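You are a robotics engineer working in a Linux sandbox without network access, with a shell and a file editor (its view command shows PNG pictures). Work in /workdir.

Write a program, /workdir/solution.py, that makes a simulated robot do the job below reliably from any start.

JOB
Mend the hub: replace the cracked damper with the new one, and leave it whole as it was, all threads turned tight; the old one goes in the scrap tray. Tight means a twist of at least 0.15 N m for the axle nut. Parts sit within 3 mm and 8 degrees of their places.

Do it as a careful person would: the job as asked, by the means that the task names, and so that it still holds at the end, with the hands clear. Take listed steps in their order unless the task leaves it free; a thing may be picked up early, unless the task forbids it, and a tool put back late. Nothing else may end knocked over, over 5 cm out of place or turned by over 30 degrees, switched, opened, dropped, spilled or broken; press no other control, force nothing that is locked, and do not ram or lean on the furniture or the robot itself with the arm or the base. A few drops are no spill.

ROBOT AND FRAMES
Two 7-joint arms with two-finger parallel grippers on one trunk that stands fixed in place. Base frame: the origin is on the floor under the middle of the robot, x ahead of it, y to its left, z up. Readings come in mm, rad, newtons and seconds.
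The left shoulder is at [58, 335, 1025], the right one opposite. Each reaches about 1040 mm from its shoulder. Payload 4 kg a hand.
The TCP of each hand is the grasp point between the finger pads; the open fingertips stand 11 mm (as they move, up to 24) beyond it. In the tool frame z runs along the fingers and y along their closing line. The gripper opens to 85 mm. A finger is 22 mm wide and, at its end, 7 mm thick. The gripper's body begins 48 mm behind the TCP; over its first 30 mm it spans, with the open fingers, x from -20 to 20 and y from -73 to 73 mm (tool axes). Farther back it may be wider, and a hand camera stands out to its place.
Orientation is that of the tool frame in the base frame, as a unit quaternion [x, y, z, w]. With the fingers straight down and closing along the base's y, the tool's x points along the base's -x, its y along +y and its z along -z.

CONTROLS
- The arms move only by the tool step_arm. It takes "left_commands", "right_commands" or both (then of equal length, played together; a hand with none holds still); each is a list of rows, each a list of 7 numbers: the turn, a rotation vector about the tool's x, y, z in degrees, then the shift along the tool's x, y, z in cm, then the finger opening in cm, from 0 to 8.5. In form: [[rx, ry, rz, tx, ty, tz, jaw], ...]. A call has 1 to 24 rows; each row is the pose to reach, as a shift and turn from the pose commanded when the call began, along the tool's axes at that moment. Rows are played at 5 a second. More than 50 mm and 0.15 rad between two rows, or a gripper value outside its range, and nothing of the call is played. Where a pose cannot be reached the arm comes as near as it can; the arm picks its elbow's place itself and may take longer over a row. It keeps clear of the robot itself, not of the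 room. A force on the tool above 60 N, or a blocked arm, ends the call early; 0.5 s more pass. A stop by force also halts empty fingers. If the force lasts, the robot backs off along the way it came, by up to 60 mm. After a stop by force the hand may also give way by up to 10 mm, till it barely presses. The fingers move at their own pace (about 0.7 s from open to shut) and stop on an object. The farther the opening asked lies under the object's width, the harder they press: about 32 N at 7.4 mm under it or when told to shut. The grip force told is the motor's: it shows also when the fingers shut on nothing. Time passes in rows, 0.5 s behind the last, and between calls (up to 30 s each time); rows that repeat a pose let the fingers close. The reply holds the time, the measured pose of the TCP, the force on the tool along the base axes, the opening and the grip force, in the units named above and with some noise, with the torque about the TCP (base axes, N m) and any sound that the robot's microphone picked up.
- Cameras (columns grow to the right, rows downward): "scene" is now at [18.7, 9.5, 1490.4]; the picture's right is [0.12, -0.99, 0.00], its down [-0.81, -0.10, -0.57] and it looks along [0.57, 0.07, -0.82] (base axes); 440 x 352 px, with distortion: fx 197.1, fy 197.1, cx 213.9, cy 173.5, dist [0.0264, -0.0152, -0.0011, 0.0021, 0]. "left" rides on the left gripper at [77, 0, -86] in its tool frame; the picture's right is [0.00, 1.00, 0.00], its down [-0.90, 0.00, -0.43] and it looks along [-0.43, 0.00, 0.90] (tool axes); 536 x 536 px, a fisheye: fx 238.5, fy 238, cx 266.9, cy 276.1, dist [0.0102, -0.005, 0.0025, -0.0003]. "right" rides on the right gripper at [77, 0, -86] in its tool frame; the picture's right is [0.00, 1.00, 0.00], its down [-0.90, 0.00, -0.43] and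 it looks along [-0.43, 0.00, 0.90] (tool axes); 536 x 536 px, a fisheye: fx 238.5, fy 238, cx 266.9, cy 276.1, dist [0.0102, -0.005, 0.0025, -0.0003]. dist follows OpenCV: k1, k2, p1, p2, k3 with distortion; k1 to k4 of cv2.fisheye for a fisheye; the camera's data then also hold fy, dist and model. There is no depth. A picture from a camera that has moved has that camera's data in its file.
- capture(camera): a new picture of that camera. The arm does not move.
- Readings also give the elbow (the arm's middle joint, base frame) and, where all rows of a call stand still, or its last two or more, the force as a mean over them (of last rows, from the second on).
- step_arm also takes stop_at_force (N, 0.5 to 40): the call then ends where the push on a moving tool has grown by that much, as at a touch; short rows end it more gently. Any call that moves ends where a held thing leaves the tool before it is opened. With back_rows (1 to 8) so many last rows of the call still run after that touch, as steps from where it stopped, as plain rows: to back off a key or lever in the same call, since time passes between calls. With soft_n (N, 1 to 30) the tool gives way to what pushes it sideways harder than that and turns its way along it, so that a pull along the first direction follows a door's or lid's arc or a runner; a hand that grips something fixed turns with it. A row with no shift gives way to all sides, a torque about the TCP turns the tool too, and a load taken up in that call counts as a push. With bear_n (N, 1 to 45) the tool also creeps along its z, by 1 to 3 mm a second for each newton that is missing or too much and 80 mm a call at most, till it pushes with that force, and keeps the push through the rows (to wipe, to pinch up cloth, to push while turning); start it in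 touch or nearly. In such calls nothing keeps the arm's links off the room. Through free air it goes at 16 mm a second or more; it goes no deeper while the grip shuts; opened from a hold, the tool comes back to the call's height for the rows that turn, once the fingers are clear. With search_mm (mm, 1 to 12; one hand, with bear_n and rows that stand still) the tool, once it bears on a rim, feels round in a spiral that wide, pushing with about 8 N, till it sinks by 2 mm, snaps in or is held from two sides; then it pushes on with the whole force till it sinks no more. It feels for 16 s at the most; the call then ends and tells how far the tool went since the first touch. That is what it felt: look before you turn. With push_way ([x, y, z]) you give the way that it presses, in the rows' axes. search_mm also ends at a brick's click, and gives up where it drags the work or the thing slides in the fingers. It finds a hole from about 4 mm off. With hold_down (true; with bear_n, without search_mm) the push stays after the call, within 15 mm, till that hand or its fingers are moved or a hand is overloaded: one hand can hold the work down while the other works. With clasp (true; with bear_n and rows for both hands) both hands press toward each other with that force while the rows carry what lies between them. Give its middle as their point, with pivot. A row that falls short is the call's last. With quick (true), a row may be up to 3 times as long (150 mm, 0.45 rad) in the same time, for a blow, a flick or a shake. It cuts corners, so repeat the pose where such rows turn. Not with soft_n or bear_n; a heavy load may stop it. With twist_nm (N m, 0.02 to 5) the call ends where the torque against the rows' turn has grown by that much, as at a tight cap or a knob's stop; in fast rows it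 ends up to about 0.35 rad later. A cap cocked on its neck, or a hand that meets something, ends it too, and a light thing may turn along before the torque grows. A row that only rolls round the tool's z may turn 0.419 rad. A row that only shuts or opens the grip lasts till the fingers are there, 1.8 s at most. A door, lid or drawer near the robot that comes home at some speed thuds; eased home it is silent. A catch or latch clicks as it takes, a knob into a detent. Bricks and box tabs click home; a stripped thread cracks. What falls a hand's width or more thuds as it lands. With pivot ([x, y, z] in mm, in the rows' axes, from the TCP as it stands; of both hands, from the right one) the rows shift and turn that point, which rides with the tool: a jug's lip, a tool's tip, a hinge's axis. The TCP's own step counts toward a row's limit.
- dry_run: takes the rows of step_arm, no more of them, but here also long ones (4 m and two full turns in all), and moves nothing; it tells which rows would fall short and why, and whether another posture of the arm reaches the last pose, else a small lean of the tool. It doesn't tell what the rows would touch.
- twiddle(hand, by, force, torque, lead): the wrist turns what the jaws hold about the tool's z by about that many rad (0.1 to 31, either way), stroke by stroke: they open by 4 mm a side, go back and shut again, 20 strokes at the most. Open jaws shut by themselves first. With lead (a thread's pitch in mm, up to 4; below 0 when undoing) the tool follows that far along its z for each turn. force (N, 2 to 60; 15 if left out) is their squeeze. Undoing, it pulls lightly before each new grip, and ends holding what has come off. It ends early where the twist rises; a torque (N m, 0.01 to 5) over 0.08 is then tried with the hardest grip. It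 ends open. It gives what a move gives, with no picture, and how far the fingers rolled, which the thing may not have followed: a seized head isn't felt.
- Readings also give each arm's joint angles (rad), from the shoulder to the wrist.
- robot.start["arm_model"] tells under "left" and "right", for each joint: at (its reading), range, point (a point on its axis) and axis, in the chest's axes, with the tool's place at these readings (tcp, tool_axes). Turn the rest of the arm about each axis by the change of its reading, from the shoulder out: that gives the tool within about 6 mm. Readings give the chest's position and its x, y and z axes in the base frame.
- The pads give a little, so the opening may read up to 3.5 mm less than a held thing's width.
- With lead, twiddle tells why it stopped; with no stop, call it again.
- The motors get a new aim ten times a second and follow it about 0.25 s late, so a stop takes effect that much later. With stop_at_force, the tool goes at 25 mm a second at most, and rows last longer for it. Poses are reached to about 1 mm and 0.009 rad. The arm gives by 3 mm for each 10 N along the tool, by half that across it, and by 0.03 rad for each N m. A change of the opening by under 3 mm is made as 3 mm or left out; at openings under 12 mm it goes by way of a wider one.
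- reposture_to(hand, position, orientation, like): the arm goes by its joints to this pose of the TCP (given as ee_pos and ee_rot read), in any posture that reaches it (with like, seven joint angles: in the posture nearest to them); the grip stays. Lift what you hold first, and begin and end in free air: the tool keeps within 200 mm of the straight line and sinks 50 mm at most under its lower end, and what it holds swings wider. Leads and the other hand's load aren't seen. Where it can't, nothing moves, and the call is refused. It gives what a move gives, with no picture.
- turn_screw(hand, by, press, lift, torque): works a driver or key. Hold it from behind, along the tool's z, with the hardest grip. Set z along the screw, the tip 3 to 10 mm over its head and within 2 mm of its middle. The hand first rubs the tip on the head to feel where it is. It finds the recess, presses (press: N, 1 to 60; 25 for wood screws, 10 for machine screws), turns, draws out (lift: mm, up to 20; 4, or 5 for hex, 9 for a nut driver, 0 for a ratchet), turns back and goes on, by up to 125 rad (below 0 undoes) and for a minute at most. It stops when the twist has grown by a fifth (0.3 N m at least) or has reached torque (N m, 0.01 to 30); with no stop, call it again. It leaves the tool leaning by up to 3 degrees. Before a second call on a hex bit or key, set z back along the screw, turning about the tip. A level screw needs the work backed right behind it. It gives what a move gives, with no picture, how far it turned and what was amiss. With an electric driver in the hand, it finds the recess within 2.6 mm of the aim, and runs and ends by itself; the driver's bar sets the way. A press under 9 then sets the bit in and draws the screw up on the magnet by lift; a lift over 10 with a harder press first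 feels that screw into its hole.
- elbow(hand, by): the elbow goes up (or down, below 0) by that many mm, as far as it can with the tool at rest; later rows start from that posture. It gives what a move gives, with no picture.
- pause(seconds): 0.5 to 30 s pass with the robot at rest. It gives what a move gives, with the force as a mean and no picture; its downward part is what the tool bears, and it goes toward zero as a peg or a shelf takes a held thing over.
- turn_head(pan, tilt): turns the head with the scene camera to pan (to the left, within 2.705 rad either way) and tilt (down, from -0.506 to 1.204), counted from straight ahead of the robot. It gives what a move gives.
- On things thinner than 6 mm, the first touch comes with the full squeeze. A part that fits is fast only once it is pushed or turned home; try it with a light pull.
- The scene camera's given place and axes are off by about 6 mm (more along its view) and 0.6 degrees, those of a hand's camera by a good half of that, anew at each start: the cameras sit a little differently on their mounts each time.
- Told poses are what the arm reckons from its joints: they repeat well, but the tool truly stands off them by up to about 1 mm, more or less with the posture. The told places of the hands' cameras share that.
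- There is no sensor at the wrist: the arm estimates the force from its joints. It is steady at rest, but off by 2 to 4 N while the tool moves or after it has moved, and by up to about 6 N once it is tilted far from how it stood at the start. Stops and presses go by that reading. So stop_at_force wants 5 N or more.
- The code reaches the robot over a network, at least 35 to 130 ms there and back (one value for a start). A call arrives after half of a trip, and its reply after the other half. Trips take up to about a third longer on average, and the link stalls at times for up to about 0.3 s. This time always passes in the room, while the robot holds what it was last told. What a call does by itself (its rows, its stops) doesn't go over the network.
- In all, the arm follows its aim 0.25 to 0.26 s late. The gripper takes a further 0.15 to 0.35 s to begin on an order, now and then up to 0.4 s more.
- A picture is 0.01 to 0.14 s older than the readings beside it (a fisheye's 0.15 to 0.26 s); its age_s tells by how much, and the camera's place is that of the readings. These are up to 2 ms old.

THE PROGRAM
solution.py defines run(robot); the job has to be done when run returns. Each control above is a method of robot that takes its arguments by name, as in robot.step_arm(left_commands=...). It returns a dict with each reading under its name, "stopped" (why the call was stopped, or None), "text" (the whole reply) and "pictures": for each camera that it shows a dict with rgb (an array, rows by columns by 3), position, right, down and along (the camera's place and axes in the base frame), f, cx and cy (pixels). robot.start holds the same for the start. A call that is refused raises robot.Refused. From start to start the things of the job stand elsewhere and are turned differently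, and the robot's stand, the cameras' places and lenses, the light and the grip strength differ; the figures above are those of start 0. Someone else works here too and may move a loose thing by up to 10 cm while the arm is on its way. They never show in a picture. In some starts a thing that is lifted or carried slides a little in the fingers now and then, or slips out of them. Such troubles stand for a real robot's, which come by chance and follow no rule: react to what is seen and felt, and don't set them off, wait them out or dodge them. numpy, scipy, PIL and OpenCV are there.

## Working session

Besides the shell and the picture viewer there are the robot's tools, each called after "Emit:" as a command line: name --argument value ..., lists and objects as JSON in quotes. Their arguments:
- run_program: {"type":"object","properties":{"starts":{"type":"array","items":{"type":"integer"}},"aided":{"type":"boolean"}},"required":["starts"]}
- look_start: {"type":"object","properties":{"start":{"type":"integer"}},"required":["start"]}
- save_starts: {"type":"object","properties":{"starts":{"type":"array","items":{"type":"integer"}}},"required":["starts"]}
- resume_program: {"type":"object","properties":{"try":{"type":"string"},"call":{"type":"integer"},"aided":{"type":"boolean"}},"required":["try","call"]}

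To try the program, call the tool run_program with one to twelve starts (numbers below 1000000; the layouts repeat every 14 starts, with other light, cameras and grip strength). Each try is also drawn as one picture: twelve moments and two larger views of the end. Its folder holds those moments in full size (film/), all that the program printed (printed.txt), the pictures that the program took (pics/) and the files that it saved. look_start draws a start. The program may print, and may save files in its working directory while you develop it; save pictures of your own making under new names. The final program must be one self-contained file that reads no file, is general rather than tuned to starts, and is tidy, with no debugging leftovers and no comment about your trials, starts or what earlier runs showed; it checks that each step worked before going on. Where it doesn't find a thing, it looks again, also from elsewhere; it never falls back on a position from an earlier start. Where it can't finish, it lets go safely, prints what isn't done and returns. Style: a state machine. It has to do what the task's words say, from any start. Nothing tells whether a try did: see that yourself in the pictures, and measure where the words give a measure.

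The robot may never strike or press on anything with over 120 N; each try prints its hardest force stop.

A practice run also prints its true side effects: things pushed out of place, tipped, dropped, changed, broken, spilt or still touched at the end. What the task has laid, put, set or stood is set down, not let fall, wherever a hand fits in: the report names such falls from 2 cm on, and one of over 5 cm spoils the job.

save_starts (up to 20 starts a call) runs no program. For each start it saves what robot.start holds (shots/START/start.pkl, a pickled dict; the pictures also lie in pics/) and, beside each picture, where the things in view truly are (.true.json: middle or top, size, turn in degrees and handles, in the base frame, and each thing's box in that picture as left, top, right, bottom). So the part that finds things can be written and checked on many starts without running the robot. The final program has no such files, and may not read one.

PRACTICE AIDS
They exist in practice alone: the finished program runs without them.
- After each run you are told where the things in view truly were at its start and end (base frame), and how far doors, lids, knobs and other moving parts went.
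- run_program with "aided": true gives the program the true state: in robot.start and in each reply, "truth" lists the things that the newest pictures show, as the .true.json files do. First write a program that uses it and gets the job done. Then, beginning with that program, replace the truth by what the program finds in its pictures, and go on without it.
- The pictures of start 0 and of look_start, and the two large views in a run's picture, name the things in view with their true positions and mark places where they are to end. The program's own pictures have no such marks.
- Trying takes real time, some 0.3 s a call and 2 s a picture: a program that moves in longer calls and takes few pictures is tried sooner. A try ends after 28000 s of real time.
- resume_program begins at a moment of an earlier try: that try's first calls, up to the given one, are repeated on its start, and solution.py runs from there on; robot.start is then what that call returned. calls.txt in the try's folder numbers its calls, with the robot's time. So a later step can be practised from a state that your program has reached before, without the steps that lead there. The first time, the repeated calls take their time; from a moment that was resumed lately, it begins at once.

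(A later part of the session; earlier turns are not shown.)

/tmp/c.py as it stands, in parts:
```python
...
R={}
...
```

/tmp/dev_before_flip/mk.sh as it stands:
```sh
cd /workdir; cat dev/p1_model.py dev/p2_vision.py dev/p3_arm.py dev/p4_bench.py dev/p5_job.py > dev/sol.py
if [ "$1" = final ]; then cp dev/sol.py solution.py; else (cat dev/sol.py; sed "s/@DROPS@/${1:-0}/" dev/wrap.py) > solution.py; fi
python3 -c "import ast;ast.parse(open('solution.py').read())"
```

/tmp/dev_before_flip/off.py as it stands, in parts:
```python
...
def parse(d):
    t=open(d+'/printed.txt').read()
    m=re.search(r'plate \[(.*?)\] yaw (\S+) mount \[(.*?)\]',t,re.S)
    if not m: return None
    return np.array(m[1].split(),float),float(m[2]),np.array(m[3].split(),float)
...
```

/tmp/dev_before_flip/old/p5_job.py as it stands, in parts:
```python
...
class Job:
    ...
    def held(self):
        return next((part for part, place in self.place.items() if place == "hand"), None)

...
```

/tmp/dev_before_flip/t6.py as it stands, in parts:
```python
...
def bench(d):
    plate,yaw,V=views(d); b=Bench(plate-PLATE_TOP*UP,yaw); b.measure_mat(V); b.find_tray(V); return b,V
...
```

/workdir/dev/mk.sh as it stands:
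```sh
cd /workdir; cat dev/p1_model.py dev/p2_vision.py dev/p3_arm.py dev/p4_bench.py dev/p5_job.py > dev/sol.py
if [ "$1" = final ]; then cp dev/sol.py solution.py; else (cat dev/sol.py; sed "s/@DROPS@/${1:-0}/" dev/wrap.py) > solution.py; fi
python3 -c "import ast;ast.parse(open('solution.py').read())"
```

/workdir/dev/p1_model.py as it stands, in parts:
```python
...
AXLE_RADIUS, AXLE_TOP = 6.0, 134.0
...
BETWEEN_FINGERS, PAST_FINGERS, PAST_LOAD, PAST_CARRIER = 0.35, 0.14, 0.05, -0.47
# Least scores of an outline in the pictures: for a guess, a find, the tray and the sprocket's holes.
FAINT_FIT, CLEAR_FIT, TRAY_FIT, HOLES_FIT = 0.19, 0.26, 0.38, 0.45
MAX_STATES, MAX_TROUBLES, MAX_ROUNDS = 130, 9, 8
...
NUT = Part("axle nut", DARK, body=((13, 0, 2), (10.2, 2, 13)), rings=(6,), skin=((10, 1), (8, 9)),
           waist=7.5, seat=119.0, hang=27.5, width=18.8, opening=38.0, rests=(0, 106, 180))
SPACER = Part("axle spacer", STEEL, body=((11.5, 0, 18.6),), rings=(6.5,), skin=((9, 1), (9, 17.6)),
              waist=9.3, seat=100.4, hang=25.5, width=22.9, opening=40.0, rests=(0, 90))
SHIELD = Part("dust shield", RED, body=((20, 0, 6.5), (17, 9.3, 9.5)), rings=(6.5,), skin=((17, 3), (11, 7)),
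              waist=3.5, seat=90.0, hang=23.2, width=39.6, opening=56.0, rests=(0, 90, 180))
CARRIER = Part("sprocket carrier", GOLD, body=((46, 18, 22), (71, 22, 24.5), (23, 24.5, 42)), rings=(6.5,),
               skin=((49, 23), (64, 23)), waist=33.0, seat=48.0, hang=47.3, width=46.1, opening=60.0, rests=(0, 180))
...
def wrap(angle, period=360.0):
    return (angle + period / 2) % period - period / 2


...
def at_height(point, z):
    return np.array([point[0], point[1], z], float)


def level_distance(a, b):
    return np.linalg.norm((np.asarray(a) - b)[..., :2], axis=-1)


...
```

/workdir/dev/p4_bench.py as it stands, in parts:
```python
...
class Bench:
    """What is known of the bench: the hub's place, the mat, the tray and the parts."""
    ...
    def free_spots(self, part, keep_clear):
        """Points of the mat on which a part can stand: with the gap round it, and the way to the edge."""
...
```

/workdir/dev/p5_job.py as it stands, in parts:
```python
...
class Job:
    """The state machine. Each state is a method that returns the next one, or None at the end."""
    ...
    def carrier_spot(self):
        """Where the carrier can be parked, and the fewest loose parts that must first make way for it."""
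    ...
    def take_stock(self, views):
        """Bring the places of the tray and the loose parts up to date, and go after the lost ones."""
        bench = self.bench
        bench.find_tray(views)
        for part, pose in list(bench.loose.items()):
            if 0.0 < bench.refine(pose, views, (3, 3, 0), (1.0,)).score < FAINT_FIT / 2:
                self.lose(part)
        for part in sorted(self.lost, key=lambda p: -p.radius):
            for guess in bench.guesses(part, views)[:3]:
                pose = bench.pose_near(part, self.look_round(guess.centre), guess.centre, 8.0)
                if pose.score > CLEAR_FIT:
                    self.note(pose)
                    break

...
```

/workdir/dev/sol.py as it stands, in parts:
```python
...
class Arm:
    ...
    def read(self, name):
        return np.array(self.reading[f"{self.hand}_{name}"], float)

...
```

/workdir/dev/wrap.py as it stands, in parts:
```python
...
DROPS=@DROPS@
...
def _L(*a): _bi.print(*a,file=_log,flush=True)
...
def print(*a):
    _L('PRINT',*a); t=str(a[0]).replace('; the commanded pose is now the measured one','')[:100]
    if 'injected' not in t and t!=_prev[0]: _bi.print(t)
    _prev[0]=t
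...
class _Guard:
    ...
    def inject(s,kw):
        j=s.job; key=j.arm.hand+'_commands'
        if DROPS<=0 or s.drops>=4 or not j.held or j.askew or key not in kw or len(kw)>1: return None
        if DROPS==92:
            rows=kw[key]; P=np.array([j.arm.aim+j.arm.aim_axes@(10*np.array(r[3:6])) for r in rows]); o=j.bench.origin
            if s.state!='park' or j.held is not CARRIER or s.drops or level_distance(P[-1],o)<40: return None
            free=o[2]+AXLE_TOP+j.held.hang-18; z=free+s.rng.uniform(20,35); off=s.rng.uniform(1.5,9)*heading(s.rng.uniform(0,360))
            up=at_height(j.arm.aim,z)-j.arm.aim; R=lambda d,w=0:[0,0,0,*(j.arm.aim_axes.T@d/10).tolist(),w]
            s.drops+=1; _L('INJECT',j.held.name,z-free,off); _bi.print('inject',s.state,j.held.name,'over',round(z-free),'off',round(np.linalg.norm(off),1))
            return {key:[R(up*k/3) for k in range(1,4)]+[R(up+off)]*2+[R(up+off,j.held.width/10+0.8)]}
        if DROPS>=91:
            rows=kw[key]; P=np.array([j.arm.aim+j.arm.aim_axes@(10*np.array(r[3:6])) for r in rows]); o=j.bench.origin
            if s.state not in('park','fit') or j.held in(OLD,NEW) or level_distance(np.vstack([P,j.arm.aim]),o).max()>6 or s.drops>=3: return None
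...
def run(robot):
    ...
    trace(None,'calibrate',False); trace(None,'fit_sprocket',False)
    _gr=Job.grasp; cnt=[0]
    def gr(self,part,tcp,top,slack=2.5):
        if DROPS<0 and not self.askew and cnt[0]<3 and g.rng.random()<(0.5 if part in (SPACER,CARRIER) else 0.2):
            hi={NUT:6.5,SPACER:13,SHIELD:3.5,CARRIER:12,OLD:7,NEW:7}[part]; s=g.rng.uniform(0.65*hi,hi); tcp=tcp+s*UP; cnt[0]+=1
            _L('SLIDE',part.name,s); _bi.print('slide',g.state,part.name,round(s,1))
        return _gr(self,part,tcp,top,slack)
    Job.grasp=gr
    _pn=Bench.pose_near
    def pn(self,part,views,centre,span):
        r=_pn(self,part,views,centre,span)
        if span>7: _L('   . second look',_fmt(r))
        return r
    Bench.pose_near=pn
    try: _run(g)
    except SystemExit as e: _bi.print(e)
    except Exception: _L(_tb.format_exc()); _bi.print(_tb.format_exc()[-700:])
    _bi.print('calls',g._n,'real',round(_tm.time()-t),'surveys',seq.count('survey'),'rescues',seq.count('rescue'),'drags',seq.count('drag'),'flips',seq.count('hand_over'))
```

```bash
cd /workdir && python3 - <<'E'
def sub(f,a,b):
    s=open(f).read(); assert s.count(a)==1,(f,a,s.count(a)); open(f,'w').write(s.replace(a,b))
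J='dev/p5_job.py'
sub(J,"                if pose.score > CLEAR_FIT:\n","                if pose.score > (TOOTHED_FIT if part is CARRIER else CLEAR_FIT):\n")
sub('dev/p1_model.py','''# Least scores of an outline in the pictures: for a guess, a find, the tray and the sprocket's holes.
FAINT_FIT, CLEAR_FIT, TRAY_FIT, HOLES_FIT = 0.19, 0.26, 0.38, 0.45''','''# Least scores of an outline in the pictures: for a guess, a find, a find of the carrier (whose teeth
# break its outline), the tray and the sprocket's holes.
FAINT_FIT, CLEAR_FIT, TOOTHED_FIT, TRAY_FIT, HOLES_FIT = 0.19, 0.26, 0.205, 0.38, 0.45''')
E
grep -h "second look <sprocket" runs/0[345]*/log.txt | awk '{print $NF, $(NF-2)}' | tr -d '>' | awk '$1>0.17 && $1<0.28' | sort | uniq -c | tr '\n' ';'; grep -l "second look <sprocket.* s 0.2[0-5]>" runs/0[345]*/log.txt; sh dev/mk.sh 92
```

```text
      1 0.19 101;      1 0.19 105;      1 0.19 107;      1 0.19 82;      1 0.20 70;      1 0.20 87;      1 0.21 61;      2 0.21 67;      1 0.21 75;      1 0.22 70;      1 0.22 72;      1 0.22 75;      1 0.22 79;      1 0.23 64;      4 0.24 64;      2 0.25 64;      1 0.25 67;      1 0.26 64;runs/047_start6/log.txt
runs/050_start4/log.txt
runs/050_start5/log.txt
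```

Emit:
run_program --starts '[4,5,1,3,6,8]' --aided true

```text
start 4: the program ran to its end; ended at 506 s after 137 calls; force stops 0; side effects: none; picture: runs/051_start4/film.png
truly, at the start (base frame, mm): damper middle [500.0, -110.0, 752.0], turned -64.0 degrees; sprocket carrier middle [592.0, -48.0, 809.0], turned -45.0 degrees; dust shield middle [592.0, -48.0, 835.0], turned -45.0 degrees; axle nut middle [592.0, -48.0, 866.0], turned -45.0 degrees; scrap tray top [455.0, -6.0, 744.0], turned 45.0 degrees; scrap tray middle [455.0, -6.0, 753.0], turned 45.0 degrees; leaflet middle [740.0, 84.0, 873.0], turned -46.0 degrees
truly, at the end (base frame, mm): damper middle [625.0, -48.0, 790.0], turned -45.0 degrees; damper middle [592.0, -14.0, 790.0], turned -46.0 degrees; damper middle [500.0, -110.0, 752.0], turned -64.0 degrees; damper middle [592.0, -81.0, 790.0], turned -45.0 degrees; sprocket carrier middle [561.0, -228.0, 761.0], turned -86.0 degrees; dust shield middle [429.0, -142.0, 745.0], turned -60.0 degrees; axle spacer middle [655.0, -156.0, 749.0], turned -120.0 degrees; axle nut middle [539.0, 67.0, 747.0], turned 0.0 degrees; cracked damper middle [559.0, -48.0, 790.0], turned -44.0 degrees; scrap tray top [455.0, -6.0, 744.0], turned 45.0 degrees; scrap tray middle [455.0, -6.0, 753.0], turned 45.0 degrees; leaflet middle [740.0, 84.0, 873.0], turned -46.0 degrees; red tape measure middle [892.0, -161.0, 749.0], turned -20.0 degrees
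inject park sprocket carrier over 35 off 6.1
reached find_cracked
calls 137 real 306 surveys 2 rescues 1 drags 0 flips 0

start 5: the program ran to its end; ended at 496 s after 130 calls; force stops 0; side effects: none; picture: runs/051_start5/film.png
truly, at the start (base frame, mm): damper middle [520.0, -24.0, 752.0], turned 35.0 degrees; sprocket carrier middle [627.0, -83.0, 809.0], turned -45.0 degrees; dust shield middle [627.0, -83.0, 835.0], turned -45.0 degrees; axle nut middle [627.0, -83.0, 866.0], turned -45.0 degrees; scrap tray top [690.0, -221.0, 744.0], turned -127.0 degrees
truly, at the end (base frame, mm): damper middle [627.0, -50.0, 790.0], turned -45.0 degrees; damper middle [520.0, -24.0, 752.0], turned 35.0 degrees; damper middle [627.0, -116.0, 790.0], turned -45.0 degrees; sprocket carrier middle [461.0, -106.0, 761.0], turned 92.0 degrees; dust shield middle [573.0, -273.0, 745.0], turned -75.0 degrees; axle spacer middle [567.0, 27.0, 749.0], turned 0.0 degrees; axle nut middle [572.0, -195.0, 747.0], turned -60.0 degrees; cracked damper middle [594.0, -83.0, 790.0], turned -44.0 degrees; scrap tray top [690.0, -221.0, 744.0], turned -127.0 degrees; scrap tray middle [690.0, -221.0, 753.0], turned -127.0 degrees; leaflet middle [773.0, 63.0, 873.0], turned -45.0 degrees
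inject park sprocket carrier over 24 off 7.8
reached find_cracked
calls 130 real 294 surveys 2 rescues 1 drags 0 flips 0

start 1: the program ran to its end; ended at 705 s after 215 calls; force stops 0; side effects: rh carrier on the floor; rh spacer on the floor; picture: runs/051_start1/film.png
truly, at the start (base frame, mm): damper middle [558.0, 145.0, 752.0], turned -80.0 degrees; sprocket carrier middle [663.0, 23.0, 809.0], turned -45.0 degrees; dust shield middle [663.0, 23.0, 835.0], turned -45.0 degrees; axle nut middle [663.0, 23.0, 866.0], turned -45.0 degrees; scrap tray top [513.0, -18.0, 744.0], turned 65.0 degrees; scrap tray middle [513.0, -18.0, 753.0], turned 65.0 degrees
truly, at the end (base frame, mm): damper middle [696.0, 23.0, 790.0], turned -45.0 degrees; damper middle [663.0, 56.0, 790.0], turned -45.0 degrees; damper middle [558.0, 145.0, 752.0], turned -80.0 degrees; damper middle [663.0, -10.0, 790.0], turned -45.0 degrees; sprocket carrier middle [834.0, -435.0, 21.0], turned 0.0 degrees; dust shield middle [555.0, 82.0, 745.0], turned -60.0 degrees; axle nut middle [411.0, 16.0, 747.0], turned -21.0 degrees; cracked damper middle [630.0, 23.0, 790.0], turned -69.0 degrees; scrap tray top [467.0, 48.0, 744.0], turned 96.0 degrees
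inject park sprocket carrier over 27 off 1.8
survey: not found: sprocket carrier
Not done: the new damper is not fitted; the sprocket carrier is not fitted; the dust shield is not f
calls 215 real 460 surveys 2 rescues 0 drags 0 flips 0

start 3: the program ran to its end; ended at 488 s after 127 calls; force stops 0; side effects: none; picture: runs/051_start3/film.png
truly, at the start (base frame, mm): damper middle [689.0, 7.0, 752.0], turned -107.0 degrees; sprocket carrier middle [663.0, 165.0, 809.0], turned -45.0 degrees; dust shield middle [663.0, 165.0, 835.0], turned -45.0 degrees; axle spacer middle [663.0, 165.0, 850.0], turned -45.0 degrees; axle nut middle [663.0, 165.0, 866.0], turned -45.0 degrees; scrap tray top [533.0, 93.0, 744.0], turned -5.0 degrees; scrap tray middle [533.0, 93.0, 753.0], turned -5.0 degrees
truly, at the end (base frame, mm): damper middle [696.0, 165.0, 790.0], turned -45.0 degrees; damper middle [663.0, 198.0, 790.0], turned -45.0 degrees; damper middle [689.0, 7.0, 752.0], turned -107.0 degrees; damper middle [663.0, 132.0, 790.0], turned -45.0 degrees; sprocket carrier middle [516.0, 226.0, 761.0], turned -113.0 degrees; dust shield middle [422.0, 158.0, 745.0], turned -30.0 degrees; axle spacer middle [612.0, 280.0, 749.0], turned 92.0 degrees; axle nut middle [619.0, 0.0, 747.0], turned 165.0 degrees; cracked damper middle [630.0, 165.0, 790.0], turned -45.0 degrees; scrap tray top [533.0, 93.0, 744.0], turned -5.0 degrees; scrap tray middle [533.0, 93.0, 753.0], turned -5.0 degrees; leaflet middle [817.0, 297.0, 873.0], turned -43.0 degrees
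inject park sprocket carrier over 27 off 6.1
reached find_cracked
calls 127 real 259 surveys 2 rescues 1 drags 0 flips 0

start 6: the program ran to its end; ended at 749 s after 245 calls; force stops 0; side effects: none; picture: runs/051_start6/film.png
truly, at the start (base frame, mm): damper middle [518.0, -68.0, 752.0], turned -170.0 degrees; sprocket carrier middle [663.0, -48.0, 809.0], turned -45.0 degrees; dust shield middle [663.0, -48.0, 835.0], turned -45.0 degrees; axle spacer middle [663.0, -48.0, 850.0], turned -45.0 degrees; axle nut middle [663.0, -48.0, 866.0], turned -45.0 degrees; scrap tray top [579.0, 50.0, 744.0], turned -171.0 degrees; scrap tray middle [579.0, 50.0, 753.0], turned -171.0 degrees; leaflet middle [808.0, 98.0, 873.0], turned -45.0 degrees
truly, at the end (base frame, mm): damper middle [695.0, -47.0, 790.0], turned -45.0 degrees; damper middle [663.0, -15.0, 790.0], turned -45.0 degrees; damper middle [518.0, -68.0, 752.0], turned -170.0 degrees; damper middle [663.0, -81.0, 790.0], turned -45.0 degrees; sprocket carrier middle [780.0, -108.0, 762.0], turned -23.0 degrees; dust shield middle [730.0, -158.0, 745.0], turned -138.0 degrees; axle spacer middle [447.0, -55.0, 749.0], turned -66.0 degrees; axle nut middle [569.0, -133.0, 747.0], turned -15.0 degrees; cracked damper middle [629.0, -48.0, 790.0], turned -45.0 degrees; scrap tray top [579.0, 50.0, 744.0], turned -171.0 degrees
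park: stopped in row 12 (right hand): the held thing left the tool
inject park sprocket carrier over 27 off 6.6
take_by_pins: the right arm fell short
Not done: the new damper is not fitted; the sprocket carrier is not fitted; the dust shield is not f
calls 245 real 485 surveys 9 rescues 0 drags 0 flips 0

start 8: the program ran to its end; ended at 748 s after 239 calls; force stops 0; side effects: none; picture: runs/051_start8/film.png
truly, at the start (base frame, mm): damper middle [680.0, -176.0, 752.0], turned 65.0 degrees; sprocket carrier middle [592.0, -48.0, 809.0], turned -45.0 degrees; dust shield middle [592.0, -48.0, 835.0], turned -45.0 degrees; axle spacer middle [592.0, -48.0, 850.0], turned -45.0 degrees; axle nut middle [592.0, -48.0, 866.0], turned -45.0 degrees; scrap tray top [463.0, -108.0, 744.0], turned 166.0 degrees; scrap tray middle [463.0, -108.0, 753.0], turned 166.0 degrees
truly, at the end (base frame, mm): damper middle [625.0, -48.0, 790.0], turned -45.0 degrees; damper middle [592.0, -15.0, 790.0], turned -45.0 degrees; damper middle [680.0, -176.0, 752.0], turned 65.0 degrees; damper middle [592.0, -81.0, 790.0], turned -45.0 degrees; sprocket carrier middle [715.0, -13.0, 787.0], turned -110.0 degrees; dust shield middle [356.0, -56.0, 745.0], turned -44.0 degrees; axle spacer middle [533.0, 65.0, 749.0], turned 0.0 degrees; axle nut middle [476.0, 1.0, 747.0], turned 46.0 degrees; cracked damper middle [559.0, -48.0, 790.0], turned -45.0 degrees; scrap tray top [463.0, -108.0, 744.0], turned 166.0 degrees
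inject park sprocket carrier over 30 off 7.1
take_by_pins: the upturned carrier does not show
Not done: the new damper is not fitted; the sprocket carrier is not fitted; the dust shield is not f
calls 239 real 481 surveys 9 rescues 0 drags 0 flips 0
```

```bash
cd /workdir && python3 - <<'E'
def sub(f,a,b):
    s=open(f).read(); assert s.count(a)==1,(f,a,s.count(a)); open(f,'w').write(s.replace(a,b))
W='dev/wrap.py'
sub(W,"        if DROPS==92:\n","""        if DROPS==93:
            rows=kw[key]; P=np.array([j.arm.aim+j.arm.aim_axes@(10*np.array(r[3:6])) for r in rows]); o=j.bench.origin
            if j.held is not NUT or s.state not in('park','fit') or level_distance(j.arm.aim,o)>6 or s.state in s.__dict__.setdefault('done',[]): return None
            s.done.append(s.state); free=o[2]+AXLE_TOP+j.held.hang; z=free+s.rng.uniform(-3,6)
            up=at_height(o,z)-j.arm.aim; R=lambda d,w=0:[0,0,0,*(j.arm.aim_axes.T@d/10).tolist(),w]
            _L('INJECT',j.held.name,z-free); _bi.print('inject',s.state,j.held.name,'over',round(z-free))
            return {key:[R(up*k/4) for k in range(1,5)]+[R(up)]*2+[R(up,j.held.width/10+1.2)]}
        if DROPS==92:
""")
sub(W,"    _pn=Bench.pose_near\n","""    _ps=Job.parking_spot; blocked=[]
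    def ps(self,part,keep_clear=(),ignored=()):
        if DROPS==93 and part in(NUT,SPACER,SHIELD) and part not in blocked:
            blocked.append(part); spot,parts=self.carrier_spot()
            if not parts:
                pts=self.bench.free_spots(CARRIER,())[0]; return pts[level_distance(pts,spot)<70].mean(0)
        return _ps(self,part,keep_clear,ignored)
    Job.parking_spot=ps
    _to=Job.take_off
    def take_off(self):
        r=_to(self)
        if r.__name__=='fetch': _bi.print('clearing',self.part.name)
        return r
    Job.take_off=take_off
    _pn=Bench.pose_near
""")
E
sh dev/mk.sh 93
```

```text
(no output)
```

Emit:
run_program --starts '[4,9,11,13,2,7]' --aided true

```text
start 4: the program ran to its end; ended at 948 s after 288 calls; force stops 0; side effects: none; picture: runs/052_start4/film.png
truly, at the start (base frame, mm): damper middle [500.0, -110.0, 752.0], turned -64.0 degrees; sprocket carrier middle [592.0, -48.0, 809.0], turned -45.0 degrees; dust shield middle [592.0, -48.0, 835.0], turned -45.0 degrees; axle nut middle [592.0, -48.0, 866.0], turned -45.0 degrees; scrap tray top [455.0, -6.0, 744.0], turned 45.0 degrees; scrap tray middle [455.0, -6.0, 753.0], turned 45.0 degrees; leaflet middle [740.0, 84.0, 873.0], turned -46.0 degrees
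truly, at the end (base frame, mm): damper middle [559.0, -47.0, 790.0], turned -139.0 degrees; sprocket carrier middle [592.0, -47.0, 809.0], turned -45.0 degrees; dust shield middle [592.0, -47.0, 835.0], turned -45.0 degrees; axle spacer middle [592.0, -47.0, 850.0], turned -46.0 degrees; axle nut middle [592.0, -48.0, 866.0], turned -17.0 degrees; cracked damper middle [457.0, -4.0, 756.0], turned -90.0 degrees; scrap tray top [455.0, -5.0, 744.0], turned 45.0 degrees
inject park axle nut over 5
clearing new damper
inject fit axle nut over 5
The hub is mended.
calls 288 real 529 surveys 2 rescues 0 drags 0 flips 0

start 9: the program ran to its end; ended at 1030 s after 294 calls; force stops 0; side effects: none; picture: runs/052_start9/film.png
truly, at the start (base frame, mm): damper middle [571.0, -177.0, 752.0], turned -154.0 degrees; sprocket carrier middle [627.0, -12.0, 809.0], turned -45.0 degrees; dust shield middle [627.0, -12.0, 835.0], turned -45.0 degrees; axle spacer middle [627.0, -12.0, 850.0], turned -45.0 degrees; axle nut middle [627.0, -12.0, 866.0], turned -45.0 degrees; scrap tray top [486.0, -82.0, 744.0], turned -9.0 degrees; scrap tray middle [486.0, -82.0, 753.0], turned -9.0 degrees; leaflet middle [784.0, 122.0, 873.0], turned -45.0 degrees
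truly, at the end (base frame, mm): damper middle [594.0, -12.0, 790.0], turned 173.0 degrees; damper middle [627.0, -45.0, 790.0], turned -45.0 degrees; sprocket carrier middle [627.0, -12.0, 809.0], turned -45.0 degrees; dust shield middle [627.0, -12.0, 835.0], turned -45.0 degrees; axle spacer middle [628.0, -12.0, 850.0], turned -46.0 degrees; axle nut middle [627.0, -12.0, 866.0], turned -14.0 degrees; cracked damper middle [488.0, -79.0, 756.0], turned 36.0 degrees; scrap tray top [486.0, -81.0, 744.0], turned -9.0 degrees
inject park axle nut over 2
clearing new damper
inject fit axle nut over 5
The hub is mended.
calls 294 real 561 surveys 2 rescues 0 drags 0 flips 0

start 11: the program ran to its end; ended at 953 s after 291 calls; force stops 0; side effects: none; picture: runs/052_start11/film.png
truly, at the start (base frame, mm): damper middle [468.0, 411.0, 752.0], turned 50.0 degrees; sprocket carrier middle [452.0, 585.0, 809.0], turned 0.0 degrees; dust shield middle [452.0, 585.0, 835.0], turned 0.0 degrees; axle spacer middle [452.0, 585.0, 850.0], turned 0.0 degrees; axle nut middle [452.0, 585.0, 866.0], turned 0.0 degrees; scrap tray top [326.0, 495.0, 744.0], turned 15.0 degrees; scrap tray middle [326.0, 495.0, 753.0], turned 15.0 degrees; leaflet middle [473.0, 794.0, 873.0], turned 0.0 degrees
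truly, at the end (base frame, mm): sprocket carrier middle [452.0, 585.0, 809.0], turned 0.0 degrees; dust shield middle [453.0, 585.0, 835.0], turned 0.0 degrees; axle spacer middle [452.0, 585.0, 850.0], turned -1.0 degrees; axle nut middle [452.0, 585.0, 866.0], turned 148.0 degrees; cracked damper middle [329.0, 494.0, 756.0], turned 59.0 degrees; scrap tray top [326.0, 495.0, 744.0], turned 15.0 degrees; scrap tray middle [326.0, 495.0, 753.0], turned 15.0 degrees
inject park axle nut over 4
clearing new damper
inject fit axle nut over -3
The hub is mended.
calls 291 real 512 surveys 2 rescues 0 drags 0 flips 0

start 13: the program ran to its end; ended at 1109 s after 344 calls; force stops 0; side effects: none; picture: runs/052_start13/film.png
truly, at the start (base frame, mm): damper middle [487.0, -214.0, 752.0], turned 45.0 degrees; sprocket carrier middle [556.0, -12.0, 809.0], turned -45.0 degrees; dust shield middle [556.0, -12.0, 835.0], turned -45.0 degrees; axle spacer middle [556.0, -12.0, 850.0], turned -45.0 degrees; axle nut middle [556.0, -12.0, 866.0], turned -45.0 degrees; scrap tray top [400.0, -19.0, 744.0], turned 121.0 degrees; leaflet middle [698.0, 117.0, 873.0], turned -43.0 degrees; scrap tray middle [400.0, -19.0, 753.0], turned 121.0 degrees
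truly, at the end (base frame, mm): damper middle [524.0, -12.0, 790.0], turned 30.0 degrees; sprocket carrier middle [557.0, -12.0, 809.0], turned -45.0 degrees; dust shield middle [557.0, -12.0, 835.0], turned -45.0 degrees; axle spacer middle [557.0, -12.0, 850.0], turned -45.0 degrees; axle nut middle [556.0, -12.0, 866.0], turned 103.0 degrees; cracked damper middle [401.0, -17.0, 756.0], turned -14.0 degrees; scrap tray top [401.0, -18.0, 744.0], turned 121.0 degrees
inject park axle nut over 2
clearing axle nut
fit: stopped in row 4 (right hand): the held thing left the tool
inject fit axle nut over -1
undo_nut: the axle nut did not come along
The hub is mended.
calls 344 real 624 surveys 4 rescues 0 drags 0 flips 0

start 2: the program ran to its end; ended at 1008 s after 307 calls; force stops 0; side effects: none; picture: runs/052_start2/film.png
truly, at the start (base frame, mm): damper middle [600.0, -24.0, 752.0], turned 86.0 degrees; sprocket carrier middle [663.0, 94.0, 809.0], turned -45.0 degrees; dust shield middle [663.0, 94.0, 835.0], turned -45.0 degrees; axle spacer middle [663.0, 94.0, 850.0], turned -45.0 degrees; axle nut middle [663.0, 94.0, 866.0], turned -45.0 degrees; scrap tray top [516.0, 58.0, 744.0], turned 133.0 degrees; scrap tray middle [516.0, 58.0, 753.0], turned 133.0 degrees
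truly, at the end (base frame, mm): sprocket carrier middle [663.0, 94.0, 809.0], turned -45.0 degrees; dust shield middle [663.0, 93.0, 835.0], turned 15.0 degrees; axle spacer middle [662.0, 94.0, 850.0], turned -40.0 degrees; axle nut middle [663.0, 94.0, 866.0], turned -104.0 degrees; cracked damper middle [518.0, 55.0, 756.0], turned -3.0 degrees; scrap tray top [517.0, 57.0, 744.0], turned 133.0 degrees
inject park axle nut over 3
park: stopped in row 24 (left hand): the held thing left the tool
clearing axle spacer
inject fit axle nut over 1
The hub is mended.
calls 307 real 556 surveys 3 rescues 0 drags 0 flips 0

start 7: the program ran to its end; ended at 1007 s after 287 calls; force stops 0; side effects: none; picture: runs/052_start7/film.png
truly, at the start (base frame, mm): damper middle [576.0, -25.0, 752.0], turned -105.0 degrees; sprocket carrier middle [698.0, -83.0, 809.0], turned -45.0 degrees; dust shield middle [698.0, -83.0, 835.0], turned -45.0 degrees; axle spacer middle [698.0, -83.0, 850.0], turned -45.0 degrees; axle nut middle [698.0, -83.0, 866.0], turned -45.0 degrees; scrap tray top [615.0, -217.0, 744.0], turned -4.0 degrees; scrap tray middle [615.0, -217.0, 753.0], turned -4.0 degrees
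truly, at the end (base frame, mm): damper middle [665.0, -83.0, 790.0], turned -104.0 degrees; sprocket carrier middle [698.0, -83.0, 809.0], turned -45.0 degrees; dust shield middle [698.0, -82.0, 835.0], turned -45.0 degrees; axle spacer middle [698.0, -82.0, 850.0], turned -46.0 degrees; axle nut middle [698.0, -83.0, 866.0], turned 88.0 degrees; cracked damper middle [615.0, -213.0, 756.0], turned 41.0 degrees; scrap tray top [616.0, -216.0, 744.0], turned -4.0 degrees
inject park axle nut over -3
clearing new damper
inject fit axle nut over 4
The hub is mended.
calls 287 real 555 surveys 2 rescues 0 drags 0 flips 0
```

```bash
cd /workdir && sh dev/mk.sh 1 && cat > dev/tidy.py <<'E'
import ast,re,collections
src=open('/workdir/dev/sol.py').read(); t=ast.parse(src)
print('long',[i+1 for i,l in enumerate(src.split('\n')) if len(l)>120], 'trailing',[i+1 for i,l in enumerate(src.split('\n')) if l!=l.rstrip()])
words=collections.Counter(re.findall(r'[A-Za-z_]\w*',src))
defs=[n.name for n in ast.walk(t) if isinstance(n,(ast.FunctionDef,ast.ClassDef))]
defs+=[n.id for s in t.body if isinstance(s,ast.Assign) for x in s.targets for n in ast.walk(x) if isinstance(n,ast.Name)]
defs+=[a.asname or a.name for s in t.body if isinstance(s,(ast.Import,ast.ImportFrom)) for a in s.names]
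print('unused',[d for d in defs if words[d]<2 and not d.startswith('__')])
for f in ast.walk(t):
    if isinstance(f,ast.FunctionDef):
        st={n.id for n in ast.walk(f) if isinstance(n,ast.Name) and isinstance(n.ctx,ast.Store)}|{a.arg for a in f.args.args}
        ld={n.id for n in ast.walk(f) if isinstance(n,ast.Name) and isinstance(n.ctx,ast.Load)}
        u=st-ld-{'_','self'}
        if u: print(f.name,u)
import builtins
known=set(defs)|set(dir(builtins))
for c in [f for f in ast.walk(t) if isinstance(f,ast.FunctionDef)]:
    pass
allst={n.id for n in ast.walk(t) if isinstance(n,ast.Name) and isinstance(n.ctx,ast.Store)}|{a.arg for a in ast.walk(t) if isinstance(a,ast.arg)}|{h.name for h in ast.walk(t) if isinstance(h,ast.ExceptHandler)}
print('undefined',{n.id for n in ast.walk(t) if isinstance(n,ast.Name)}-known-allst, 'lines',src.count('\n'))
E
python3 dev/tidy.py
```

```text
long [] trailing []
unused []
undefined set() lines 1738
```

Emit:
run_program --starts '[0,3,5,6,9,10,11,12]' --aided true

```text
start 0: the program ran to its end; ended at 1111 s after 379 calls; force stops 0; side effects: none; picture: runs/053_start0/film.png
truly, at the start (base frame, mm): damper middle [526.0, 91.0, 752.0], turned -132.0 degrees; sprocket carrier middle [627.0, -12.0, 809.0], turned -45.0 degrees; dust shield middle [627.0, -12.0, 835.0], turned -45.0 degrees; axle spacer middle [627.0, -12.0, 850.0], turned -45.0 degrees; axle nut middle [627.0, -12.0, 866.0], turned -45.0 degrees; scrap tray top [497.0, -68.0, 744.0], turned 79.0 degrees; scrap tray middle [497.0, -68.0, 753.0], turned 79.0 degrees
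truly, at the end (base frame, mm): damper middle [595.0, -12.0, 790.0], turned 77.0 degrees; damper middle [627.0, -45.0, 790.0], turned -45.0 degrees; sprocket carrier middle [627.0, -12.0, 809.0], turned -45.0 degrees; dust shield middle [627.0, -12.0, 835.0], turned 90.0 degrees; axle spacer middle [627.0, -12.0, 850.0], turned -51.0 degrees; axle nut middle [627.0, -12.0, 866.0], turned -76.0 degrees; cracked damper middle [500.0, -68.0, 756.0], turned -55.0 degrees; scrap tray top [498.0, -68.0, 744.0], turned 79.0 degrees
inject dust shield 119 h 90
inject new damper 93 h 68
inject dust shield 73 h 106
stand_up: stopped in row 6 (right hand): the held thing left the tool
inject dust shield 18 h 151
fetch: stopped in row 5 (right hand): the held thing left the tool
The hub is mended.
calls 379 real 700 surveys 7 rescues 2 drags 0 flips 0

start 3: the program ran to its end; ended at 1167 s after 372 calls; force stops 0; side effects: none; picture: runs/053_start3/film.png
truly, at the start (base frame, mm): damper middle [689.0, 7.0, 752.0], turned -107.0 degrees; sprocket carrier middle [663.0, 165.0, 809.0], turned -45.0 degrees; dust shield middle [663.0, 165.0, 835.0], turned -45.0 degrees; axle spacer middle [663.0, 165.0, 850.0], turned -45.0 degrees; axle nut middle [663.0, 165.0, 866.0], turned -45.0 degrees; scrap tray top [533.0, 93.0, 744.0], turned -5.0 degrees; scrap tray middle [533.0, 93.0, 753.0], turned -5.0 degrees
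truly, at the end (base frame, mm): sprocket carrier middle [663.0, 165.0, 809.0], turned 46.0 degrees; dust shield middle [663.0, 164.0, 835.0], turned -121.0 degrees; axle spacer middle [663.0, 165.0, 850.0], turned -45.0 degrees; axle nut middle [663.0, 165.0, 866.0], turned 103.0 degrees; cracked damper middle [533.0, 92.0, 756.0], turned -141.0 degrees; scrap tray top [534.0, 91.0, 744.0], turned -6.0 degrees
inject dust shield 69 h 121
inject sprocket carrier 101 h 151
inject new damper 111 h 48
inject dust shield 72 h 121
The hub is mended.
calls 372 real 696 surveys 7 rescues 3 drags 0 flips 0

start 5: the program ran to its end; ended at 977 s after 388 calls; force stops 0; side effects: rh spacer on the floor; picture: runs/053_start5/film.png
truly, at the start (base frame, mm): damper middle [520.0, -24.0, 752.0], turned 35.0 degrees; sprocket carrier middle [627.0, -83.0, 809.0], turned -45.0 degrees; dust shield middle [627.0, -83.0, 835.0], turned -45.0 degrees; axle nut middle [627.0, -83.0, 866.0], turned -45.0 degrees; scrap tray top [690.0, -221.0, 744.0], turned -127.0 degrees
truly, at the end (base frame, mm): damper middle [520.0, -24.0, 752.0], turned 35.0 degrees; sprocket carrier middle [627.0, -83.0, 809.0], turned -45.0 degrees; dust shield middle [627.0, -83.0, 836.0], turned -46.0 degrees; axle nut middle [578.0, -200.0, 747.0], turned -180.0 degrees; scrap tray top [690.0, -221.0, 744.0], turned -127.0 degrees
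inject axle spacer 32 h 151
survey: not found: axle spacer
Not done: the new damper is not fitted; the axle spacer is not fitted; the axle nut is not fitted; t
calls 388 real 667 surveys 2 rescues 0 drags 0 flips 0

start 6: the program ran to its end; ended at 1293 s after 441 calls; force stops 0; side effects: none; picture: runs/053_start6/film.png
truly, at the start (base frame, mm): damper middle [518.0, -68.0, 752.0], turned -170.0 degrees; sprocket carrier middle [663.0, -48.0, 809.0], turned -45.0 degrees; dust shield middle [663.0, -48.0, 835.0], turned -45.0 degrees; axle spacer middle [663.0, -48.0, 850.0], turned -45.0 degrees; axle nut middle [663.0, -48.0, 866.0], turned -45.0 degrees; scrap tray top [579.0, 50.0, 744.0], turned -171.0 degrees; scrap tray middle [579.0, 50.0, 753.0], turned -171.0 degrees; leaflet middle [808.0, 98.0, 873.0], turned -45.0 degrees
truly, at the end (base frame, mm): damper middle [629.0, -47.0, 790.0], turned 49.0 degrees; sprocket carrier middle [662.0, -48.0, 809.0], turned -136.0 degrees; dust shield middle [663.0, -47.0, 835.0], turned -45.0 degrees; axle spacer middle [663.0, -47.0, 850.0], turned 85.0 degrees; axle nut middle [663.0, -48.0, 866.0], turned -17.0 degrees; cracked damper middle [581.0, 52.0, 756.0], turned 49.0 degrees; scrap tray top [580.0, 50.0, 744.0], turned -171.0 degrees
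inject axle nut 22 h 151
park: stopped in row 8 (right hand): the held thing left the tool
fetch: the fingers came down on something at the sprocket carrier
inject sprocket carrier 117 h 121
inject new damper 108 h 48
inject new damper 123 h 48
fit: stopped in row 5 (right hand): the held thing left the tool
fit: stopped in row 4 (right hand): the held thing left the tool
The hub is mended.
calls 441 real 828 surveys 10 rescues 2 drags 0 flips 0

start 9: the program ran to its end; ended at 1018 s after 314 calls; force stops 0; side effects: none; picture: runs/053_start9/film.png
truly, at the start (base frame, mm): damper middle [571.0, -177.0, 752.0], turned -154.0 degrees; sprocket carrier middle [627.0, -12.0, 809.0], turned -45.0 degrees; dust shield middle [627.0, -12.0, 835.0], turned -45.0 degrees; axle spacer middle [627.0, -12.0, 850.0], turned -45.0 degrees; axle nut middle [627.0, -12.0, 866.0], turned -45.0 degrees; scrap tray top [486.0, -82.0, 744.0], turned -9.0 degrees; scrap tray middle [486.0, -82.0, 753.0], turned -9.0 degrees; leaflet middle [784.0, 122.0, 873.0], turned -45.0 degrees
truly, at the end (base frame, mm): damper middle [594.0, -12.0, 790.0], turned 160.0 degrees; sprocket carrier middle [627.0, -12.0, 809.0], turned 135.0 degrees; dust shield middle [627.0, -12.0, 835.0], turned -55.0 degrees; axle spacer middle [627.0, -12.0, 850.0], turned -45.0 degrees; axle nut middle [627.0, -12.0, 866.0], turned 84.0 degrees; cracked damper middle [479.0, -98.0, 756.0], turned 30.0 degrees; scrap tray top [474.0, -105.0, 744.0], turned -20.0 degrees
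inject axle nut 115 h 54
inject sprocket carrier 166 h 48
inject new damper 50 h 79
inject sprocket carrier 67 h 151
The hub is mended.
calls 314 real 658 surveys 5 rescues 1 drags 0 flips 0

start 10: the program ran to its end; ended at 1836 s after 797 calls; force stops 1, the hardest at 60 N; side effects: rh bush2 on the floor; picture: runs/053_start10/film.png
truly, at the start (base frame, mm): damper middle [636.0, -190.0, 752.0], turned -27.0 degrees; sprocket carrier middle [627.0, -12.0, 809.0], turned -45.0 degrees; dust shield middle [627.0, -12.0, 835.0], turned -45.0 degrees; axle spacer middle [627.0, -12.0, 850.0], turned -45.0 degrees; axle nut middle [627.0, -12.0, 866.0], turned -45.0 degrees; scrap tray top [543.0, 74.0, 744.0], turned 24.0 degrees; scrap tray middle [543.0, 74.0, 753.0], turned 24.0 degrees
truly, at the end (base frame, mm): damper middle [660.0, -12.0, 790.0], turned -45.0 degrees; damper middle [627.0, 21.0, 790.0], turned -45.0 degrees; damper middle [306.0, -591.0, 14.0], turned -122.0 degrees; damper middle [628.0, -45.0, 790.0], turned -45.0 degrees; sprocket carrier middle [422.0, -21.0, 761.0], turned -45.0 degrees; dust shield middle [687.0, -130.0, 745.0], turned -120.0 degrees; axle spacer middle [578.0, -128.0, 749.0], turned -180.0 degrees; axle nut middle [521.0, -78.0, 747.0], turned -90.0 degrees; cracked damper middle [598.0, -202.0, 752.0], turned 175.0 degrees; scrap tray top [543.0, 75.0, 744.0], turned 24.0 degrees
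inject dust shield 134 h 48
inject new damper 53 h 111
rescue: the jaws did not shut on the new damper
rescue: the fingers came down on something at the new damper
rescue: the jaws did not shut on the new damper
stand_up: stopped in row 5 (right hand): the held thing left the tool
rescue: the jaws did not shut on the new damper
drag: stopped in row 3 (right hand): the force on the tool passed its limit at 60 N (the readings ar
survey: not found: new damper
Not done: the new damper is not fitted; the sprocket carrier is not fitted; the dust shield is not f
calls 797 real 1183 surveys 11 rescues 9 drags 3 flips 0

start 11: the program ran to its end; ended at 1179 s after 482 calls; force stops 1, the hardest at 60 N; side effects: none; picture: runs/053_start11/film.png
truly, at the start (base frame, mm): damper middle [468.0, 411.0, 752.0], turned 50.0 degrees; sprocket carrier middle [452.0, 585.0, 809.0], turned 0.0 degrees; dust shield middle [452.0, 585.0, 835.0], turned 0.0 degrees; axle spacer middle [452.0, 585.0, 850.0], turned 0.0 degrees; axle nut middle [452.0, 585.0, 866.0], turned 0.0 degrees; scrap tray top [326.0, 495.0, 744.0], turned 15.0 degrees; scrap tray middle [326.0, 495.0, 753.0], turned 15.0 degrees; leaflet middle [473.0, 794.0, 873.0], turned 0.0 degrees
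truly, at the end (base frame, mm): sprocket carrier middle [452.0, 585.0, 809.0], turned 0.0 degrees; dust shield middle [452.0, 585.0, 836.0], turned 0.0 degrees; axle spacer middle [554.0, 483.0, 752.0], turned -164.0 degrees; axle nut middle [330.0, 607.0, 747.0], turned -59.0 degrees; cracked damper middle [338.0, 485.0, 756.0], turned 72.0 degrees; scrap tray top [326.0, 495.0, 744.0], turned 15.0 degrees; scrap tray middle [326.0, 495.0, 753.0], turned 15.0 degrees
inject axle nut 10 h 151
inject axle spacer 126 h 48
drag: stopped in row 7 (left hand): the force on the tool passed its limit at 60 N (the readings are
inject cracked damper 46 h 68
inject cracked damper 153 h 48
survey: not found: axle spacer
Not done: the axle spacer is not fitted; the axle nut is not fitted; the nut is not tightened.
calls 482 real 749 surveys 8 rescues 3 drags 1 flips 0

start 12: the program ran to its end; ended at 1013 s after 333 calls; force stops 0; side effects: none; picture: runs/053_start12/film.png
truly, at the start (base frame, mm): damper middle [504.0, -54.0, 752.0], turned 29.0 degrees; sprocket carrier middle [592.0, 94.0, 809.0], turned -45.0 degrees; dust shield middle [592.0, 94.0, 835.0], turned -45.0 degrees; axle spacer middle [592.0, 94.0, 850.0], turned -45.0 degrees; axle nut middle [592.0, 94.0, 866.0], turned -45.0 degrees; scrap tray top [423.0, 50.0, 744.0], turned 26.0 degrees; scrap tray middle [423.0, 50.0, 753.0], turned 26.0 degrees
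truly, at the end (base frame, mm): sprocket carrier middle [592.0, 94.0, 809.0], turned -45.0 degrees; dust shield middle [592.0, 94.0, 835.0], turned -127.0 degrees; axle spacer middle [592.0, 94.0, 850.0], turned -45.0 degrees; axle nut middle [592.0, 94.0, 866.0], turned -43.0 degrees; cracked damper middle [452.0, 62.0, 756.0], turned -95.0 degrees; scrap tray top [423.0, 50.0, 744.0], turned 26.0 degrees
inject axle nut 40 h 136
inject dust shield 17 h 151
inject cracked damper 144 h 48
inject dust shield 53 h 151
The hub is mended.
calls 333 real 633 surveys 6 rescues 1 drags 0 flips 0
```

```bash
cd /workdir && for s in 10 11; do echo "--- $s"; grep -n -A9 "== drag" runs/053_start$s/log.txt | grep -v capture | sed -E 's/ Tz.*el \[[^]]*\]//' | cut -c1-150; done
```

```text
--- 10
401:== drag new damper 268
402-269 step_arm right 771.7 [638.4, 2.5, 915.9] F [0.4, -3.2, -0.9] []
403-270 step_arm right 773.1 [638.8, 2.3, 857.4] F [-0.2, -2.6, -0.5] []
404-271 step_arm right 775.0 [639.3, 3.0, 850.4] F [2.0, -0.8, 0.6] ['stopped in row 7 (right hand): the force on the tool changed by as much as was a
405-272 step_arm right 776.6 [639.4, 3.0, 848.7] F [1.6, 0.0, 0.5] ['stopped in row 5 (right hand): the force on the tool changed by as much as was as
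406-273 step_arm right 778.1 [639.8, 2.9, 847.4] F [5.2, 1.4, -1.7] ['stopped in row 5 (right hand): the force on the tool changed by as much as was a
407-274 step_arm right 779.9 [640.0, 3.0, 844.1] F [4.8, 1.1, -1.0] ['stopped in row 6 (right hand): the force on the tool changed by as much as was a
408-   . feel_down (834.60) -> 844.10 0.0s
409-275 step_arm right 782.7 [660.0, 23.3, 820.0] F [-0.2, -2.1, 0.4] []
410-== survey new damper 275
--
598:== drag new damper 421
599-422 step_arm right 1081.7 [564.2, 22.9, 915.5] F [1.0, -2.2, 0.2] []
600-423 step_arm right 1083.7 [563.9, 22.5, 814.7] F [-3.3, -3.1, 13.2] []
601-424 step_arm right 1085.0 [563.4, 22.4, 814.8] F [0.0, -2.3, 2.3] ['stopped in row 4 (right hand): the force on the tool changed by as much as was
602-425 step_arm right 1086.3 [564.0, 23.3, 814.8] F [1.2, -1.6, -0.1] ['stopped in row 4 (right hand): the force on the tool changed by as much as wa
603-   . feel_down (783.60) -> 814.80 0.0s
604-426 step_arm right 1089.3 [538.0, 8.7, 794.2] F [0.8, -0.4, -0.1] []
605-== survey new damper 426
606-427 step_arm right 1091.1 [538.1, 8.1, 915.9] F [0.3, -2.8, -1.1] []
607-428 step_arm right 1093.7 [564.2, 23.1, 914.9] F [0.4, -2.0, 0.1] []
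--
856:== drag new damper 622
857-623 step_arm right 1493.5 [630.6, -27.0, 915.8] F [0.8, -0.4, 0.7] []
858-624 step_arm right 1494.9 [630.7, -28.3, 896.8] F [-13.4, -8.5, 55.4] []
859-625 step_arm right 1495.9 [634.0, -31.5, 896.1] F [1.8, -3.9, 2.0] ['stops so far: 1, the hardest at 60 N', 'stopped in row 3 (right hand): the fo
860-PRINT drag: stopped in row 3 (right hand): the force on the tool passed its limit at 60 N (the readings are from after the stop); the commanded po
861-== recover new damper 625
862-626 step_arm right 1497.5 [633.0, -31.2, 895.5] F [1.9, -2.5, 0.0] ['stops so far: 1, the hardest at 60 N']
863-627 step_arm right 1498.5 [631.8, -28.6, 915.2] F [2.0, -1.3, -0.1] ['stops so far: 1, the hardest at 60 N']
864-== survey new damper 627
865-628 step_arm right 1500.5 [630.0, -26.2, 915.9] F [0.9, -1.7, 0.6] ['stops so far: 1, the hardest at 60 N']
--- 11
143:== drag axle spacer 85
144-86 step_arm left 394.9 [520.1, 619.2, 915.6] F [1.3, 0.1, -1.4] []
145-87 step_arm left 397.3 [521.2, 618.9, 836.7] F [0.8, -0.3, 2.9] ['stops so far: 1, the hardest at 60 N', 'stopped in row 7 (left hand): the force 
146-PRINT drag: stopped in row 7 (left hand): the force on the tool passed its limit at 60 N (the readings are from after the stop); the commanded pos
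147-== recover axle spacer 87
148-88 step_arm left 398.7 [520.9, 618.8, 837.2] F [1.8, 0.4, -1.6] ['stops so far: 1, the hardest at 60 N']
149-89 step_arm left 400.1 [520.9, 618.9, 916.8] F [0.2, -0.4, -0.6] ['stops so far: 1, the hardest at 60 N']
150-== survey axle spacer 89
151-90 step_arm left 403.9 [520.4, 618.7, 916.6] F [0.6, 0.4, -0.9] ['stops so far: 1, the hardest at 60 N']
```

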